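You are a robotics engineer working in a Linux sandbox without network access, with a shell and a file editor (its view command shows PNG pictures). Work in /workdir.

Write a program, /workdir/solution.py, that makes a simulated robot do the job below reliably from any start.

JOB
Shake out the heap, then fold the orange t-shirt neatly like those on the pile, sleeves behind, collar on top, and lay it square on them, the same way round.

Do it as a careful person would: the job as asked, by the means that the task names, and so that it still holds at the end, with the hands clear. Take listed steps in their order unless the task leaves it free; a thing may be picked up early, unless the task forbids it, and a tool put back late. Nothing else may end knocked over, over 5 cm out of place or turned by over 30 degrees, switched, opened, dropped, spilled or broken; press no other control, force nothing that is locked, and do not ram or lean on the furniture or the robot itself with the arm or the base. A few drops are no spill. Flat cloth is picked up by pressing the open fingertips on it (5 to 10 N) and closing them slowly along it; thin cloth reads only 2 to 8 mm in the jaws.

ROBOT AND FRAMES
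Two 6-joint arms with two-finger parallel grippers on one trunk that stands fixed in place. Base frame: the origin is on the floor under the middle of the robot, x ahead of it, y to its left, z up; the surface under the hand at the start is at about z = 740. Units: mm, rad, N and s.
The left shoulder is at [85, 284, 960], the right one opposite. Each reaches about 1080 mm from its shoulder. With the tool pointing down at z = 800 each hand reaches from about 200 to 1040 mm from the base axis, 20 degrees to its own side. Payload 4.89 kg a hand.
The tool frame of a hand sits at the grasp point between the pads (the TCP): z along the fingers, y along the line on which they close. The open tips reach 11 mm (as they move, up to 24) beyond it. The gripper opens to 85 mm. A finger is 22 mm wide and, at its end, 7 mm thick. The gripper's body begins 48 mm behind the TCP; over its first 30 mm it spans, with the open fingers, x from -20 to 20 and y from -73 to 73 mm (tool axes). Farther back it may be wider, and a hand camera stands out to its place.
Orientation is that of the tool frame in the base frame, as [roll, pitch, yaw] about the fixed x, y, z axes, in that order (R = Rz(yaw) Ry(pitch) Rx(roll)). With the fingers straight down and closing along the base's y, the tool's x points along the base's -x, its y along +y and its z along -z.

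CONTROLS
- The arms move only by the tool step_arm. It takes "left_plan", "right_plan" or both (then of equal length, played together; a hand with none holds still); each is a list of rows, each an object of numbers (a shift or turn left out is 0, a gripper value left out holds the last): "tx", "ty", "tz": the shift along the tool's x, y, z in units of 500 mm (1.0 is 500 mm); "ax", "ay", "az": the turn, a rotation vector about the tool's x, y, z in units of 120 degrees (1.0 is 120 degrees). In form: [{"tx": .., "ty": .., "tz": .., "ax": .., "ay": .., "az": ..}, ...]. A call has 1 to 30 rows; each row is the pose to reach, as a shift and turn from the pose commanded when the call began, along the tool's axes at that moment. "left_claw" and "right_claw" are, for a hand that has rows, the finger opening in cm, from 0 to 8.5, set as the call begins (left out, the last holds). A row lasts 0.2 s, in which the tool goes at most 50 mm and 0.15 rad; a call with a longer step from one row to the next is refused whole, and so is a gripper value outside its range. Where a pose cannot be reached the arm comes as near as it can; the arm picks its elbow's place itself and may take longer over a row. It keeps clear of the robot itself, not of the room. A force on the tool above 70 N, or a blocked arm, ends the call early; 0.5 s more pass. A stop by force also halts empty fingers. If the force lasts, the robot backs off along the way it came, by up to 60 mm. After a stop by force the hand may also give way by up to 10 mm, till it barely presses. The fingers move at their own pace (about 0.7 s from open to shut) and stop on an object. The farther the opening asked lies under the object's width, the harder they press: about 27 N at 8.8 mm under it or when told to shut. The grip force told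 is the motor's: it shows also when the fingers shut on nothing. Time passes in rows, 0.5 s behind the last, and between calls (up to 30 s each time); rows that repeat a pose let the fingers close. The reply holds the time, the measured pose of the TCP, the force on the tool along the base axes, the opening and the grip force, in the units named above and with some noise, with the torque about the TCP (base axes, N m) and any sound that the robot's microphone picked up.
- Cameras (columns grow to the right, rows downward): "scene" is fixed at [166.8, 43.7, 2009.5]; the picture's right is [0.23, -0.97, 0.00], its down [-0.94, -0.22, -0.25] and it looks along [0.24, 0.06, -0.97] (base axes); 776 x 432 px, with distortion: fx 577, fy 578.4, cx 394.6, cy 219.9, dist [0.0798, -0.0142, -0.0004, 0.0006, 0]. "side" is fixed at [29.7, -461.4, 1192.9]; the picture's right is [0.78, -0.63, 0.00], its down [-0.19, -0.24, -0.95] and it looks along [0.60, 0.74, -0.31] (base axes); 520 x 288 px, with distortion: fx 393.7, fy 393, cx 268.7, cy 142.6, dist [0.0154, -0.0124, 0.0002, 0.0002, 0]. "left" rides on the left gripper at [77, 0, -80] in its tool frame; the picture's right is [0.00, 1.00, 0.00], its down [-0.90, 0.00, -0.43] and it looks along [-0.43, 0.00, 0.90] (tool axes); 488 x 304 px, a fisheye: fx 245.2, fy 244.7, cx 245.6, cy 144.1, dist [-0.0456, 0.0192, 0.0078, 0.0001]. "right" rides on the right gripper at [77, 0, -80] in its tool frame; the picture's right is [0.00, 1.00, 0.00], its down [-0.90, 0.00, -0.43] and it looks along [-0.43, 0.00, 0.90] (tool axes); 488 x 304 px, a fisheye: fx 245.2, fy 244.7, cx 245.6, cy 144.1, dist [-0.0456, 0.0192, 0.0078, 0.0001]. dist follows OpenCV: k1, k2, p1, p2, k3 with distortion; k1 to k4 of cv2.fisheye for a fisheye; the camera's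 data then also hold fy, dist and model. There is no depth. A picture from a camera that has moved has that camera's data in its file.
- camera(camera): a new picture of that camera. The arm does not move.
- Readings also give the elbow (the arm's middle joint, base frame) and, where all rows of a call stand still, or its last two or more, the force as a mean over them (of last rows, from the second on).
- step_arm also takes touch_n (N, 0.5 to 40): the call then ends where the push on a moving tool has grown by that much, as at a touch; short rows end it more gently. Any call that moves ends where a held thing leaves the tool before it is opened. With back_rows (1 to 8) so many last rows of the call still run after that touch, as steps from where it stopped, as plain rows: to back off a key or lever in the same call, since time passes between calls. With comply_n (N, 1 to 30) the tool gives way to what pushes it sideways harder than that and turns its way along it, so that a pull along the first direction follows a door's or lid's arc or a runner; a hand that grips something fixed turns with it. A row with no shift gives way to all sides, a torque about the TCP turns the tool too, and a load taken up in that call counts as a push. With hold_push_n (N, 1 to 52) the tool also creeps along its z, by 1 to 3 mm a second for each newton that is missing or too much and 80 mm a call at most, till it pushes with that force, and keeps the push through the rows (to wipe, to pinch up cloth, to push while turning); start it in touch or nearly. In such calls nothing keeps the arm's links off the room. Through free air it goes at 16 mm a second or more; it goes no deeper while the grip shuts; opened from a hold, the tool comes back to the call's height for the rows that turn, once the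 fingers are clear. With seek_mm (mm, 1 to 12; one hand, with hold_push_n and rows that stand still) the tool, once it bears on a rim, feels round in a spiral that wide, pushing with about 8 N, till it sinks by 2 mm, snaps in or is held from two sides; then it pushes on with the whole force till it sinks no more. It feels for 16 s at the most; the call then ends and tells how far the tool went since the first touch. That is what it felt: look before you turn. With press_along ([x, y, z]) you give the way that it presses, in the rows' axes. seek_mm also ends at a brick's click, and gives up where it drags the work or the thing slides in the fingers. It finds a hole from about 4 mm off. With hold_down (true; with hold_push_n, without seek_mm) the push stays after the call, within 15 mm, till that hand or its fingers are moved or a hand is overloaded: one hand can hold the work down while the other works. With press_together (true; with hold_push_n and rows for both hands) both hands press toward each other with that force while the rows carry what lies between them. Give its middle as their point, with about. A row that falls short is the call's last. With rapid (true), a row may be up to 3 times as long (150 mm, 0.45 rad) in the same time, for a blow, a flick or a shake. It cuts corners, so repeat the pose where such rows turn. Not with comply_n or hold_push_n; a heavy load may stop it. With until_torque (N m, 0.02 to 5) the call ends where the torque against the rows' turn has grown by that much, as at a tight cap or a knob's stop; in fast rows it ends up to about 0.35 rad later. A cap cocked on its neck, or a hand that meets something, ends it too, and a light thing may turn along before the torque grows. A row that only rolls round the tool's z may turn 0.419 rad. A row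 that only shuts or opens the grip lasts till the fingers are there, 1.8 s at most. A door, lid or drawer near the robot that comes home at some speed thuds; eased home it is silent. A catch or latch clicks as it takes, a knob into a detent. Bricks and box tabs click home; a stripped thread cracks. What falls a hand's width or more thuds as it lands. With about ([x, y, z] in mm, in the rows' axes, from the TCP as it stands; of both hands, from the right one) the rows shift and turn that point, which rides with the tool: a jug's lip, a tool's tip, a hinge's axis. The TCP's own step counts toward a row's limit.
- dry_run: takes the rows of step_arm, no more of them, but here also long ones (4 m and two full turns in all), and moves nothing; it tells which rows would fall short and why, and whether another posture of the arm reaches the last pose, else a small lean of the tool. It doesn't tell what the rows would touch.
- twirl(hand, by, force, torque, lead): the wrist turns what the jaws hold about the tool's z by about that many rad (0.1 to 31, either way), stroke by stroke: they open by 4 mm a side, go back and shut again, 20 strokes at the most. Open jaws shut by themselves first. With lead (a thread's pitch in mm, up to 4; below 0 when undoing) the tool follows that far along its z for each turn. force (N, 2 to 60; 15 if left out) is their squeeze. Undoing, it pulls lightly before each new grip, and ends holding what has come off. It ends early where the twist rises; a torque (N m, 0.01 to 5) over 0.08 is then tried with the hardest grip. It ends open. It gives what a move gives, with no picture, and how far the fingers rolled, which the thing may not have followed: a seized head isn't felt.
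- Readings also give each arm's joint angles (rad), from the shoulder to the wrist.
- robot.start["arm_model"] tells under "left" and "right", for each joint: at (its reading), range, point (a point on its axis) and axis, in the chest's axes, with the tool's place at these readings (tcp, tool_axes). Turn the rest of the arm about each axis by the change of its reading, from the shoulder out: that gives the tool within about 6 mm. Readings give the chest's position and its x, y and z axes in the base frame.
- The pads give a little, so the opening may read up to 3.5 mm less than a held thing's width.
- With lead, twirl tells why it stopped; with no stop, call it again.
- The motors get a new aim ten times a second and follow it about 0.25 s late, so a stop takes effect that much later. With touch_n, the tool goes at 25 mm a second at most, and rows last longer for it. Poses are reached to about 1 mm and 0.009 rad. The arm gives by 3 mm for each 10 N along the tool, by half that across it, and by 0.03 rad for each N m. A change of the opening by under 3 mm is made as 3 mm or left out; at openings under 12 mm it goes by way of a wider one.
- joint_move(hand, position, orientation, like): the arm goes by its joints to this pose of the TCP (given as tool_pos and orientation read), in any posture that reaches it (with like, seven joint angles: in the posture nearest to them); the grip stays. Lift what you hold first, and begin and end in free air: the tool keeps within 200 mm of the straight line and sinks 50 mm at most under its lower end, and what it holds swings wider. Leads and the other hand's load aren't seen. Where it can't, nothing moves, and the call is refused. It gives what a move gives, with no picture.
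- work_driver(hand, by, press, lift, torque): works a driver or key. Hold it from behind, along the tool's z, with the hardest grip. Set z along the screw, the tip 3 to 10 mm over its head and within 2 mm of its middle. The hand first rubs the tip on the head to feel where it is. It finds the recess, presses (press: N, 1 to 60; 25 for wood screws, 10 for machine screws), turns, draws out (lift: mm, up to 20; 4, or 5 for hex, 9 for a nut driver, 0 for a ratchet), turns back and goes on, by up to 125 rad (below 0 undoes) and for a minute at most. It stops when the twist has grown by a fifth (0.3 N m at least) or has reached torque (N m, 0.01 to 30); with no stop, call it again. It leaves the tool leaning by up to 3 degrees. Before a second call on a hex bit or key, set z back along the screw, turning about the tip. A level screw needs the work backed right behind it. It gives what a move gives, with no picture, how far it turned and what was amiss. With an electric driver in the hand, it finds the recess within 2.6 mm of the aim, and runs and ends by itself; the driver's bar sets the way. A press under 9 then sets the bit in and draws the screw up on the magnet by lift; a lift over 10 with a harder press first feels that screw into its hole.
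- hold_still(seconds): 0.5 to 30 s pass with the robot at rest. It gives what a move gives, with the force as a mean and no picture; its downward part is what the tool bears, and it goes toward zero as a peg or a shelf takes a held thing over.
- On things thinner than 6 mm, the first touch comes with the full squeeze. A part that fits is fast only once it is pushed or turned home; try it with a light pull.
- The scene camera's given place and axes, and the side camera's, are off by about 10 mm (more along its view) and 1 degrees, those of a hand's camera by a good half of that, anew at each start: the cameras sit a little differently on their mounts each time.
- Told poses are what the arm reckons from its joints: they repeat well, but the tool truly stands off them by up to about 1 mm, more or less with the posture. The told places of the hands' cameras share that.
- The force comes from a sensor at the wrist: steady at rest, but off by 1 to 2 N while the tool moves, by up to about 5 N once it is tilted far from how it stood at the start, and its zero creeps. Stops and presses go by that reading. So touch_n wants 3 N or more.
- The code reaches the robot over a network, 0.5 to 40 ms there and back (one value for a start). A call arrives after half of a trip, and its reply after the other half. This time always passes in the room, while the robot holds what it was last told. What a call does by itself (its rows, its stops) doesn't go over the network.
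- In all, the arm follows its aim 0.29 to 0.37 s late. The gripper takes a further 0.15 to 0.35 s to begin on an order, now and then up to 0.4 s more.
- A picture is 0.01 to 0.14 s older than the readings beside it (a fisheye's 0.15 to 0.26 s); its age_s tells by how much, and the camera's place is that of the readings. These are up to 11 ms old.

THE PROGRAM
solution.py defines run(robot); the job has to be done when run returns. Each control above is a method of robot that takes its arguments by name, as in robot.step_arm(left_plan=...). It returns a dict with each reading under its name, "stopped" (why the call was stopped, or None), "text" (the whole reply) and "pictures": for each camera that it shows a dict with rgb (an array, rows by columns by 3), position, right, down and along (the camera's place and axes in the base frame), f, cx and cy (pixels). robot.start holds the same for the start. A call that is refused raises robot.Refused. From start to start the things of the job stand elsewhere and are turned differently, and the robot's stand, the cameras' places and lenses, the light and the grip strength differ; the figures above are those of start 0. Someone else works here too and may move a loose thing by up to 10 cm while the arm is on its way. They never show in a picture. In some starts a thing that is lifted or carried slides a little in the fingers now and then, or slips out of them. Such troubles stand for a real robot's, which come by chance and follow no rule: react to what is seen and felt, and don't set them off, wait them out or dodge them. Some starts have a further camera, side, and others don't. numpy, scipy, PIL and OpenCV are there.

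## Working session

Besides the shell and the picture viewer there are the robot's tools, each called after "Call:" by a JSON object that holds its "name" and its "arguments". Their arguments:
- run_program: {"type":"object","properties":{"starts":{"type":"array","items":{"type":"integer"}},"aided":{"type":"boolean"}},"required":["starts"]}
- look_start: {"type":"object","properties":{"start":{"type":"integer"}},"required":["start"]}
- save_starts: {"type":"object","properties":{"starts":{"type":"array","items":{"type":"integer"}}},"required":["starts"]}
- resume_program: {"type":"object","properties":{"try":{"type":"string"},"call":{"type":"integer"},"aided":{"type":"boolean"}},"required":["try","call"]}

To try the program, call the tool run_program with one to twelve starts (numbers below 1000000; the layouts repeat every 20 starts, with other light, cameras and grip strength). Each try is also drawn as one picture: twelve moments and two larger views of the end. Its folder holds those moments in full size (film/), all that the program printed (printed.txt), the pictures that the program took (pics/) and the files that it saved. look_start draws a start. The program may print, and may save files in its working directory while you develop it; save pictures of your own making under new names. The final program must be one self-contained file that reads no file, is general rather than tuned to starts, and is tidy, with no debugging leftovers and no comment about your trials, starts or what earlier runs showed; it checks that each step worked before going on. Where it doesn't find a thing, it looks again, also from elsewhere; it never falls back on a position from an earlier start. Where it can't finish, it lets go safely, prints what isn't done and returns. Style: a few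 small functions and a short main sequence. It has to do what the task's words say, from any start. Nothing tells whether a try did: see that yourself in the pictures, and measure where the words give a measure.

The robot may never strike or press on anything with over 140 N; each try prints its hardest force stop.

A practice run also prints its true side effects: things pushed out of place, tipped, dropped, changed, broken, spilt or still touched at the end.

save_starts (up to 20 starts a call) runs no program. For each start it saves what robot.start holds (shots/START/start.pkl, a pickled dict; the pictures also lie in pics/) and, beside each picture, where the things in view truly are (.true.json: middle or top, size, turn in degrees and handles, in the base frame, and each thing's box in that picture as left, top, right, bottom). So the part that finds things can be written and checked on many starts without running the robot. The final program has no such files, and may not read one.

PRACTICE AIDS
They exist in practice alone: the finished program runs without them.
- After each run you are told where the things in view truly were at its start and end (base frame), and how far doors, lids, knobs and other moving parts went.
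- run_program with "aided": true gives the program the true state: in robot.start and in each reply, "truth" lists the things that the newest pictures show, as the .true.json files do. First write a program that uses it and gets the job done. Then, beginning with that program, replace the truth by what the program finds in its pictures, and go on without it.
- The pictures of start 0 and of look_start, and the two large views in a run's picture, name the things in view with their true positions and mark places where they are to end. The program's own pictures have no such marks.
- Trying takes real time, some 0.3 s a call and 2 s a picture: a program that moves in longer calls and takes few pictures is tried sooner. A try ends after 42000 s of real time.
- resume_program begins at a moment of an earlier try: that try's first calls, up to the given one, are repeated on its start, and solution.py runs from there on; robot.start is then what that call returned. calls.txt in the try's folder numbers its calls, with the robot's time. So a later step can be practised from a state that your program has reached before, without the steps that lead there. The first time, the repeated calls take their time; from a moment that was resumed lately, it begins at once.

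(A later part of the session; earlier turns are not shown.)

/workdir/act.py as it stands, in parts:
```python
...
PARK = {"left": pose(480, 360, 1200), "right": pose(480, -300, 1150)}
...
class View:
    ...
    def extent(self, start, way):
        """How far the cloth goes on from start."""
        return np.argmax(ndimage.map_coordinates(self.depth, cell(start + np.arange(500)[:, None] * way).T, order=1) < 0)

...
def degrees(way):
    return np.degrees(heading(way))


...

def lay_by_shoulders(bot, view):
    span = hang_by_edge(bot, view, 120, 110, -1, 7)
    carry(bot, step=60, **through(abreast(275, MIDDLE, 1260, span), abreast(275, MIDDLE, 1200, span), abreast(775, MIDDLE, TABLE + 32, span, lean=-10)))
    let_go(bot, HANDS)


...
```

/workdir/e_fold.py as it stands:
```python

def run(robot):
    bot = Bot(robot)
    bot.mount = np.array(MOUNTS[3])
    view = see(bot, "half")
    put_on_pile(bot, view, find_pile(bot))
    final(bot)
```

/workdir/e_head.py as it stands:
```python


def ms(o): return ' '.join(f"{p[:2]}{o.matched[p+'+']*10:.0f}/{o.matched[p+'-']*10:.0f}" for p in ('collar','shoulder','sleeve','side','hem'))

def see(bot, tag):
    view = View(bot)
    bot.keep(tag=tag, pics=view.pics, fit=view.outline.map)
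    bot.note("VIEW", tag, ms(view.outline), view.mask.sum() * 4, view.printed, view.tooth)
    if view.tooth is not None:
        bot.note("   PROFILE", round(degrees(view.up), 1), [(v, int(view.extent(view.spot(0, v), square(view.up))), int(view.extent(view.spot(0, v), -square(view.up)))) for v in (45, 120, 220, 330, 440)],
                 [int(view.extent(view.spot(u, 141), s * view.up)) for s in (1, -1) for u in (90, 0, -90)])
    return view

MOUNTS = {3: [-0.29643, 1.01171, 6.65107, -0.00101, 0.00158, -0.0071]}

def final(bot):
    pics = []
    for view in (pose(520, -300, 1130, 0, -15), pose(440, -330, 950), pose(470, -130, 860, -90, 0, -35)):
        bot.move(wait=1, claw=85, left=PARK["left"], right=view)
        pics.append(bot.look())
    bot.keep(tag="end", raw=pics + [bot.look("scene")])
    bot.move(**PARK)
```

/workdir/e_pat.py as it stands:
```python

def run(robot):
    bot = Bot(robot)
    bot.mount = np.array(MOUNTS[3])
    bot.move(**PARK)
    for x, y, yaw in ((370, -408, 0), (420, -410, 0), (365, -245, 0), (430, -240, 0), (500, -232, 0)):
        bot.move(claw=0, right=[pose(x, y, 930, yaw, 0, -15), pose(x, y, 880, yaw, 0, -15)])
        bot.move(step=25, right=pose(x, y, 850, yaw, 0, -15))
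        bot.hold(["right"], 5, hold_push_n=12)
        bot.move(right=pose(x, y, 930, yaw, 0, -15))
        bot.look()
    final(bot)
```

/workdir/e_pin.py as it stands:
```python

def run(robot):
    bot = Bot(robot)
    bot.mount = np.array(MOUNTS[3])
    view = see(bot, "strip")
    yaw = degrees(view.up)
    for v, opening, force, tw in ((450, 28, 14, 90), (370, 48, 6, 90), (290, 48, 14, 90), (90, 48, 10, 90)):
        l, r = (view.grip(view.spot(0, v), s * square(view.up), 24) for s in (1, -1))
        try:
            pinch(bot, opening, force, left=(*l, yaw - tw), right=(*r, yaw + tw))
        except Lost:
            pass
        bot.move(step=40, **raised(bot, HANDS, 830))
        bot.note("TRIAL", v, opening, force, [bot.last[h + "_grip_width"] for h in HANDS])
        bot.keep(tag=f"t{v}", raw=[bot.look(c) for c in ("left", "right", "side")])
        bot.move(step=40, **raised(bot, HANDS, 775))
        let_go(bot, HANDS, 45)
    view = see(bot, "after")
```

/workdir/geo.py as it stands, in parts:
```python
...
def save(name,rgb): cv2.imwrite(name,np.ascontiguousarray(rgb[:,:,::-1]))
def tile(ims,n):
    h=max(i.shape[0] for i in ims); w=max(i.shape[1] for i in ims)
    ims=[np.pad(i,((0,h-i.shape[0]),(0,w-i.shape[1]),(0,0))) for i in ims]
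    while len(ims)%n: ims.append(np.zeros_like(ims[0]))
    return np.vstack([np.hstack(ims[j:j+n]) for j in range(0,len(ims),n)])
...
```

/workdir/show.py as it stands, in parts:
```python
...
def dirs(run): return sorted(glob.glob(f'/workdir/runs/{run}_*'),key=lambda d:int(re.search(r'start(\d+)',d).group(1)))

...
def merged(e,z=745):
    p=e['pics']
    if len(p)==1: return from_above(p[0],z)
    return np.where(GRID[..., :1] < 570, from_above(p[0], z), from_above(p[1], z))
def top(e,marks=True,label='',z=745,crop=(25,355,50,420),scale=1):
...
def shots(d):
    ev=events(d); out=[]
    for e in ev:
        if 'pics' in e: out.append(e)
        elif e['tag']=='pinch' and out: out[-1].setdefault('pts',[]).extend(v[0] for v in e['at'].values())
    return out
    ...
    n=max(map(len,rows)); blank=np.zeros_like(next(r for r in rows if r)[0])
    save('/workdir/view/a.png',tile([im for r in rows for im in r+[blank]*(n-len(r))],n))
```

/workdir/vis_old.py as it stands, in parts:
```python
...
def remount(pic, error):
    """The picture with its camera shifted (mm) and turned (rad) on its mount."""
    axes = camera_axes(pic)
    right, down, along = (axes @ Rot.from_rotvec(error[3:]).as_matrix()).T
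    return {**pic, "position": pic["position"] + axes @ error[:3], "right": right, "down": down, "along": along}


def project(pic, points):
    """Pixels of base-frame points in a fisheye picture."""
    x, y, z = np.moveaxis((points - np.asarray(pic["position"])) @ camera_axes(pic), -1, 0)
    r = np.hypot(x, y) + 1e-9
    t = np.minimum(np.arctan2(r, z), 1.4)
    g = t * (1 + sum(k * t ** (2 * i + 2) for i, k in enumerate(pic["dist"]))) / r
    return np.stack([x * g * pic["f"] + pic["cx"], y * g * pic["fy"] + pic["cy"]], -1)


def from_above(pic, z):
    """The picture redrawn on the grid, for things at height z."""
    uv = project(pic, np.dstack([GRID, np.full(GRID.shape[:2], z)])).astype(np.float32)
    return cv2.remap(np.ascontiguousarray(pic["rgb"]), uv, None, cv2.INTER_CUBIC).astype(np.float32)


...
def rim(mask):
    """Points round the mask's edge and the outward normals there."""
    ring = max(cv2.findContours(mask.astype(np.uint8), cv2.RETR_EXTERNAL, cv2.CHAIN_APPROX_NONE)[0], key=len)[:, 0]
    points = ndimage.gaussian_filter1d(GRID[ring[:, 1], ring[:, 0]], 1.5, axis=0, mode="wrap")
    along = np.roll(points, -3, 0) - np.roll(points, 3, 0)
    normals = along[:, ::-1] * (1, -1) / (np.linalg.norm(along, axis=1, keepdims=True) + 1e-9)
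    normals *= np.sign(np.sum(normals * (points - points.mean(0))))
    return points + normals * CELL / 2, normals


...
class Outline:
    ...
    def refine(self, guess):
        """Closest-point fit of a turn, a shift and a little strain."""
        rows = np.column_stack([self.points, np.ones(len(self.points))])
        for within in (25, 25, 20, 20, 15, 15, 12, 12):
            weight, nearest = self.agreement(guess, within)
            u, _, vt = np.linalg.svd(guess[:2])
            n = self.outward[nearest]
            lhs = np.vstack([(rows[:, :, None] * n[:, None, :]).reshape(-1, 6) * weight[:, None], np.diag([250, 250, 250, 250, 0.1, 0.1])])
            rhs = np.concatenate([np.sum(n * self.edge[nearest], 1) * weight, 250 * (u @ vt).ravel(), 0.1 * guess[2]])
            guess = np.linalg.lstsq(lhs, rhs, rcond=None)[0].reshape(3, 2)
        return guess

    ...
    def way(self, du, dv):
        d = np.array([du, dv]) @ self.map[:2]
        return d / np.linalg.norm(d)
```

```bash
cd /workdir; mkdir -p old; cp lib.py vis.py act.py e_head.py e_z.py old/; mv act_old.py vis_old.py e_flank.py e_fold.py e_pin.py e_pat.py exp.py e_z.py old/ 2>/dev/null
cat > lib.py <<'E'
"""Shakes out a t-shirt, folds it in half, and makes both side folds while laying it on the pile."""
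import time  # DEBUG
from contextlib import suppress

import cv2
import numpy as np
from scipy import ndimage
from scipy.optimize import least_squares
from scipy.spatial import cKDTree
from scipy.spatial.transform import Rotation as Rot

HANDS = ("left", "right")
SIDE = {"left": 1, "right": -1}
DOWN = np.diag([-1.0, 1.0, -1.0])
TABLE = 740.0


class Setback(Exception):
    """A step did not work."""


# ---------------------------------------------------------------- geometry

def turned(angle):
    c, s = np.cos(np.radians(angle)), np.sin(np.radians(angle))
    return np.array([[c, -s], [s, c]])


def heading(way):
    return np.degrees(np.arctan2(way[..., 1], way[..., 0]))


def unit(way):
    return way / (np.linalg.norm(way, axis=-1, keepdims=True) + 1e-9)


def left_of(way):
    return np.array([-way[1], way[0]])


def nearest_turn(angle, to, period):
    return to + (angle - to + period / 2) % period - period / 2


def pose(x, y, z, yaw=0.0, lean=0.0, roll=0.0):
    """Fingers down; yaw turns the hand, then lean tips the fingers forward and roll to the left (degrees)."""
    return np.array([x, y, z, yaw, lean, roll], float)


def axes_of(p):
    return Rot.from_euler("zyx", [p[3], -p[4], p[5]], degrees=True).as_matrix() @ DOWN


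def tool(yaw=0.0, lean=0.0, roll=0.0):  # DEBUG
    return axes_of(pose(0, 0, 0, yaw, lean, roll))  # DEBUG


# ---------------------------------------------------------------- the robot

class Bot:
    def __init__(self, robot):
        self.robot, self.last = robot, robot.start
        self.mount = np.zeros(6)
        self.t0 = time.time()  # DEBUG

    def at(self, hand):
        turn = Rot.from_euler("xyz", self.last[hand + "_orientation"]) * Rot.from_matrix(DOWN)
        yaw, lean, roll = turn.as_euler("zyx", degrees=True)
        return pose(*self.last[hand + "_tool_pos"], nearest_turn(yaw, -45 * SIDE[hand], 360), -lean, roll)

    def holds(self, hand):
        return 1.0 <= self.last[hand + "_grip_width"] < 20

    def play(self, paths, claw=None, **options):
        """paths: for each hand that moves, one pose a row."""
        for first in range(0, len(next(iter(paths.values()))), 30):
            args = dict(options)
            for hand, path in paths.items():
                start = self.at(hand)
                back = axes_of(start).T
                rows = [(*back @ (p[:3] - start[:3]) / 500, *Rot.from_matrix(back @ axes_of(p)).as_rotvec(degrees=True) / 120)
                        for p in path[first:first + 30]]
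                args[hand + "_plan"] = [dict(zip(("tx", "ty", "tz", "ax", "ay", "az"), map(float, row))) for row in rows]
                if claw is not None:
                    args[hand + "_claw"] = claw / 10
            try:
                self.last = self.robot.step_arm(**args)
            except self.robot.Refused as refusal:
                raise Setback(f"a move was refused ({refusal})")
            self.log(f"step {len(rows)} {claw} {options}")  # DEBUG
            if self.last["stopped"]:
                break

    def move(self, step=110.0, claw=None, wait=0, touch_n=None, **goals):
        """goals: for each hand a pose or a list of poses; the hands pass theirs together, step mm a row at most."""
        corners = np.stack([np.vstack([self.at(hand), goal]) for hand, goal in goals.items()], axis=1)
        rows = []
        for a, b in zip(corners, corners[1:]):
            need = max(np.linalg.norm((b - a)[:, :3], axis=1).max() / step, np.abs(b - a)[:, 3:].sum(1).max() / 22)
            rows += list(np.linspace(a, b, int(need) + 2)[1:])
        rows += rows[-1:] * wait
        self.play(dict(zip(goals, np.swapaxes(rows, 0, 1))), claw, **({"touch_n": touch_n} if touch_n else {"rapid": True}))
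        if not touch_n and any(np.linalg.norm((self.at(hand) - goal)[:3]) > 20 for hand, goal in zip(goals, rows[-1])):
            self.note("SHORT", np.round(rows[-1]).tolist(), self.last["text"].replace("\n", " ")[-500:])  # DEBUG
            raise Setback("an arm stopped short")

    def hold(self, hands, rows=1, claw=None, **options):
        self.play({hand: [self.at(hand)] * rows for hand in hands}, claw, **options)

    def look(self, place):
        """A picture that the right hand's camera takes from that pose."""
        self.move(wait=1, claw=85, left=PARK["left"], right=place)
        reply = self.robot.camera(camera="right")
        self.last = {**self.last, **reply}  # DEBUG
        self.log("camera")  # DEBUG
        return remount(reply["pictures"]["right"], self.mount)

    # DEBUG BEGIN
    def snap(self, cam):
        try:
            return self.robot.camera(camera=cam)["pictures"][cam]
        except self.robot.Refused:
            return self.snap("scene")

    def log(self, what):
        r = self.last
        s = f"[{time.time()-self.t0:6.1f}s t={r['t']:.1f}] {what} {(r['stopped'] or '')[:90]}"
        for h in HANDS:
            s += f" | {h[0]} {np.round(self.at(h)).astype(int).tolist()} F{np.round(r[h+'_ft_force'],1).tolist()} w{r[h+'_grip_width']}"
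        t = self.truth()
        if t:
            s += f"\n       C{np.array(t['own_corners']).astype(int).tolist()} N{np.array(t['neck']).astype(int).tolist()} open {t['lies_open']} top {t['top_z']}"
        self.note(s)

    def truth(self):
        for t in self.last.get("truth", []) or []:
            if t.get("name") == "orange t-shirt":
                return t

    def note(self, *s):
        with open("log.txt", "a") as f:
            print(*s, file=f)

    def keep(self, **kw):
        import pickle
        kw.update(truth=self.truth(), things=self.last.get("truth"), t=self.last["t"], mount=self.mount)
        with open("ev.pkl", "ab") as f:
            pickle.dump(kw, f)
    # DEBUG END

E
cat > vis.py <<'E'

# ---------------------------------------------------------------- seeing

CELL = 2.0
GRID = np.stack(np.meshgrid(940 - CELL * np.arange(360), 590 - CELL * np.arange(590), indexing="ij"), -1)


def cell(places):
    return (GRID[0, 0] - np.asarray(places, float)) / CELL


def sample(image, places):
    return ndimage.map_coordinates(image, np.moveaxis(cell(places), -1, 0), order=1, cval=-1)


def area(mask):
    return mask.sum() * CELL ** 2


def camera_axes(pic):
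    return np.array([pic["right"], pic["down"], pic["along"]], float).T


def remount(pic, error):
    """The picture with its camera shifted (mm) and turned (rad) on its mount."""
    axes = camera_axes(pic)
    right, down, along = (axes @ Rot.from_rotvec(error[3:]).as_matrix()).T
    return {**pic, "position": pic["position"] + axes @ error[:3], "right": right, "down": down, "along": along}


def project(pic, points):
    """Pixels of base-frame points in a fisheye picture."""
    x, y, z = np.moveaxis((points - np.asarray(pic["position"])) @ camera_axes(pic), -1, 0)
    r = np.hypot(x, y) + 1e-9
    t = np.minimum(np.arctan2(r, z), 1.4)
    g = t * (1 + sum(k * t ** (2 * i + 2) for i, k in enumerate(pic["dist"]))) / r
    return np.stack([x * g * pic["f"] + pic["cx"], y * g * pic["fy"] + pic["cy"]], -1)


def from_above(pic, z):
    """The picture redrawn on the grid, for things at height z."""
    uv = project(pic, np.dstack([GRID, np.full(GRID.shape[:2], z)])).astype(np.float32)
    return cv2.remap(np.ascontiguousarray(pic["rgb"]), uv, None, cv2.INTER_CUBIC).astype(np.float32)


def orange(rgb):
    r, g, b = np.moveaxis(cv2.GaussianBlur(rgb, (0, 0), 0.7), -1, 0)
    return (r - b > 0.36 * r + 4) & (r > 1.12 * g)


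def largest(mask):
    labels, n = ndimage.label(mask)
    return labels == 1 + np.argmax(np.bincount(labels.ravel())[1:]) if n else mask


class Patch:
    """The largest piece of orange cloth within a region, with the print on it; emblem is the middle of the print's white part."""

    def __init__(self, rgb, region):
        cloth = orange(rgb) & region
        self.mask = ndimage.binary_fill_holes(largest(cloth))
        if area(self.mask) < 5000:
            raise Setback("no shirt in view")
        self.points = GRID[self.mask]
        self.depth = np.where(self.mask, ndimage.distance_transform_edt(self.mask) - 0.5, -0.5) * CELL
        self.printed = self.mask & ~cloth
        white = largest(self.printed & (rgb[..., 2] > 0.9 * np.median(rgb[self.mask, 0])))
        self.emblem = GRID[white].mean(0) if area(white) > 3000 else None

    def extent(self, start, way):
        """How far the cloth goes on from start."""
        return np.argmax(sample(self.depth, start + np.arange(500)[:, None] * way) < 0)


def mount_error(sightings):
    """How the hand's camera sits on its mount, from pictures of one fixed point; also gives that point."""
    pixels = [project(pic, p) for pic, p in sightings]
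    spread = np.array([4, 4, 4, 0.008, 0.008, 0.008])

    def misfit(v):
        off = [(project(remount(pic, v[:6] * spread), v[6:]) - uv) / 0.4 for (pic, _), uv in zip(sightings, pixels)]
        return np.concatenate(off + [v[:6]])

    best = least_squares(misfit, np.append(np.zeros(6), sightings[0][1]), loss="soft_l1").x
    return best[:6] * spread, best[6:]


# The flat shirt in its own axes: u across from the middle, v down from the top of the collar.
HALF_OUTLINE = (("collar", 0, 13), ("collar", 30, 10), ("shoulder", 55, -2), ("shoulder", 68, 8), ("sleeve", 150, 39), ("sleeve", 273, 112),
                ("sleeve", 222, 208), ("side", 172, 200), ("hem", 172, 481), ("", 0, 481))
EMBLEM = np.array([0.0, 137.0])


def sample_outline():
    points, normals, parts = [], [], []
    for (part, *a), (_, *b) in zip(HALF_OUTLINE, HALF_OUTLINE[1:]):
        edge = np.subtract(b, a)
        count = max(1, round(np.linalg.norm(edge) / 9))
        for share in (np.arange(count) + 0.5) / count:
            for side in (1, -1):
                points.append((a + share * edge) * (side, 1))
                normals.append(-left_of(unit(edge)) * (side, 1))
                parts.append(part + "+-"[side < 0])
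    return np.array(points), np.array(normals), np.array(parts)


def rim(mask):
    """Points round the mask's edge and the outward normals there."""
    ring = max(cv2.findContours(mask.astype(np.uint8), cv2.RETR_EXTERNAL, cv2.CHAIN_APPROX_NONE)[0], key=len)[:, 0]
    points = ndimage.gaussian_filter1d(GRID[ring[:, 1], ring[:, 0]], 1.5, axis=0, mode="wrap")
    normals = unit(np.roll(points, -3, 0) - np.roll(points, 3, 0))[:, ::-1] * (1, -1)
    normals *= np.sign(np.sum(normals * (points - points.mean(0))))
    return points + normals * CELL / 2, normals


class Outline:
    """The flat shirt's outline fitted to the edge of the cloth."""
    points, normals, parts = sample_outline()

    def __init__(self, patch):
        self.edge, self.outward = rim(patch.mask)
        self.emblem = patch.emblem
        self.tree = cKDTree(np.hstack([self.edge, 25 * self.outward]))
        if self.emblem is None:
            upper = np.flatnonzero(self.points[:, 1] < 110)[::5]
            pairs = [(heading(n) - heading(self.normals[k]), self.points[k], p) for p, n in zip(self.edge[::7], self.outward[::7]) for k in upper]
        else:
            pairs = [(angle, EMBLEM, self.emblem) for angle in range(0, 360, 4)]
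        guesses = np.array([np.vstack([turned(angle).T, p - turned(angle) @ own]) for angle, own, p in pairs])
        weight = np.where(self.points[:, 1] < 210, 1.0, 0.5)
        best = np.argsort(-self.agreement(guesses, 20)[0] @ weight)[:20]
        fits = np.array([self.refine(guess) for guess in guesses[best]])
        self.map = fits[np.argmax(self.agreement(fits, 10)[0] @ weight)]
        self.agrees = self.agreement(self.map, 13)[0]

    def agreement(self, maps, within):
        at = self.points @ maps[..., :2, :] + maps[..., 2:, :]
        gap, nearest = self.tree.query(np.concatenate([at, 25 * self.normals @ maps[..., :2, :]], -1), distance_upper_bound=3 * within)
        return np.exp(-np.minimum(gap / within, 3) ** 2), np.minimum(nearest, len(self.edge) - 1)

    def refine(self, guess):
        """Closest-point fit of a turn, a shift and a little strain."""
        rows = np.column_stack([self.points, np.ones(len(self.points))])
        for within in (25, 25, 20, 20, 15, 15, 12, 12):
            weight, nearest = self.agreement(guess, within)
            u, _, vt = np.linalg.svd(guess[:2])
            n = self.outward[nearest]
            lhs = [(rows[:, :, None] * n[:, None, :]).reshape(-1, 6) * weight[:, None], np.diag([300, 300, 300, 300, 0.1, 0.1])]
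            rhs = [np.sum(n * self.edge[nearest], 1) * weight, 300 * (u @ vt).ravel(), 0.1 * guess[2]]
            if self.emblem is not None:
                lhs.append(4 * np.kron([*EMBLEM, 1], np.eye(2)))
                rhs.append(4 * self.emblem)
            guess = np.linalg.lstsq(np.vstack(lhs), np.concatenate(rhs), rcond=None)[0].reshape(3, 2)
        return guess

    def shows(self, *parts):
        """How well these parts agree, from 0 to 1, on the shirt's worse side and on its better one."""
        return sorted(self.agrees[np.isin(self.parts, [part + side for part in parts])].mean() for side in "+-")

    def place(self, u, v):
        return np.array([u, v, 1.0]) @ self.map

E
cat > t_fit2.py <<'E'
import sys
from show import *
ims=[]
for run in sys.argv[2:]:
    for d in dirs(run):
        for e in shots(d):
            p=Patch(merged(e),GRID[...,1]>-225)
            if area(p.mask)<68000: continue
            o=Outline(p); t=e['truth']
            f=lambda *k:'%d/%d'%tuple(np.round(np.array(o.shows(*k))*10).clip(0,9))
            s=f"c{f('collar')} s{f('shoulder')} l{f('sleeve')} d{f('side')} h{f('hem')}"
            lab=f"{d[-10:-7]}.{d.split('start')[1]} {area(p.mask)/1000:.0f} e{np.linalg.norm(o.place(0,13)-t['neck'][:2]):.0f} p{area(p.printed)/1000:.0f}"
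            sc=float(sys.argv[1]); im=top(e,label=lab,scale=sc); cv2.putText(im,s,(2,im.shape[0]-4),0,.42,(160,0,0),1)
            for q in o.points@o.map[:2]+o.map[2]:
                r,c=(cell(q)+.5)*sc-.5-np.array([25,50])*sc
                cv2.circle(im,(int(round(c)),int(round(r))),1,(0,120,0),-1)
            ims.append(im)
save('view/a.png',tile(ims,int(4.9/float(sys.argv[1]))))
E
python t_fit2.py 0.66 006 008 009 014 021
```

```text
(no output)
```

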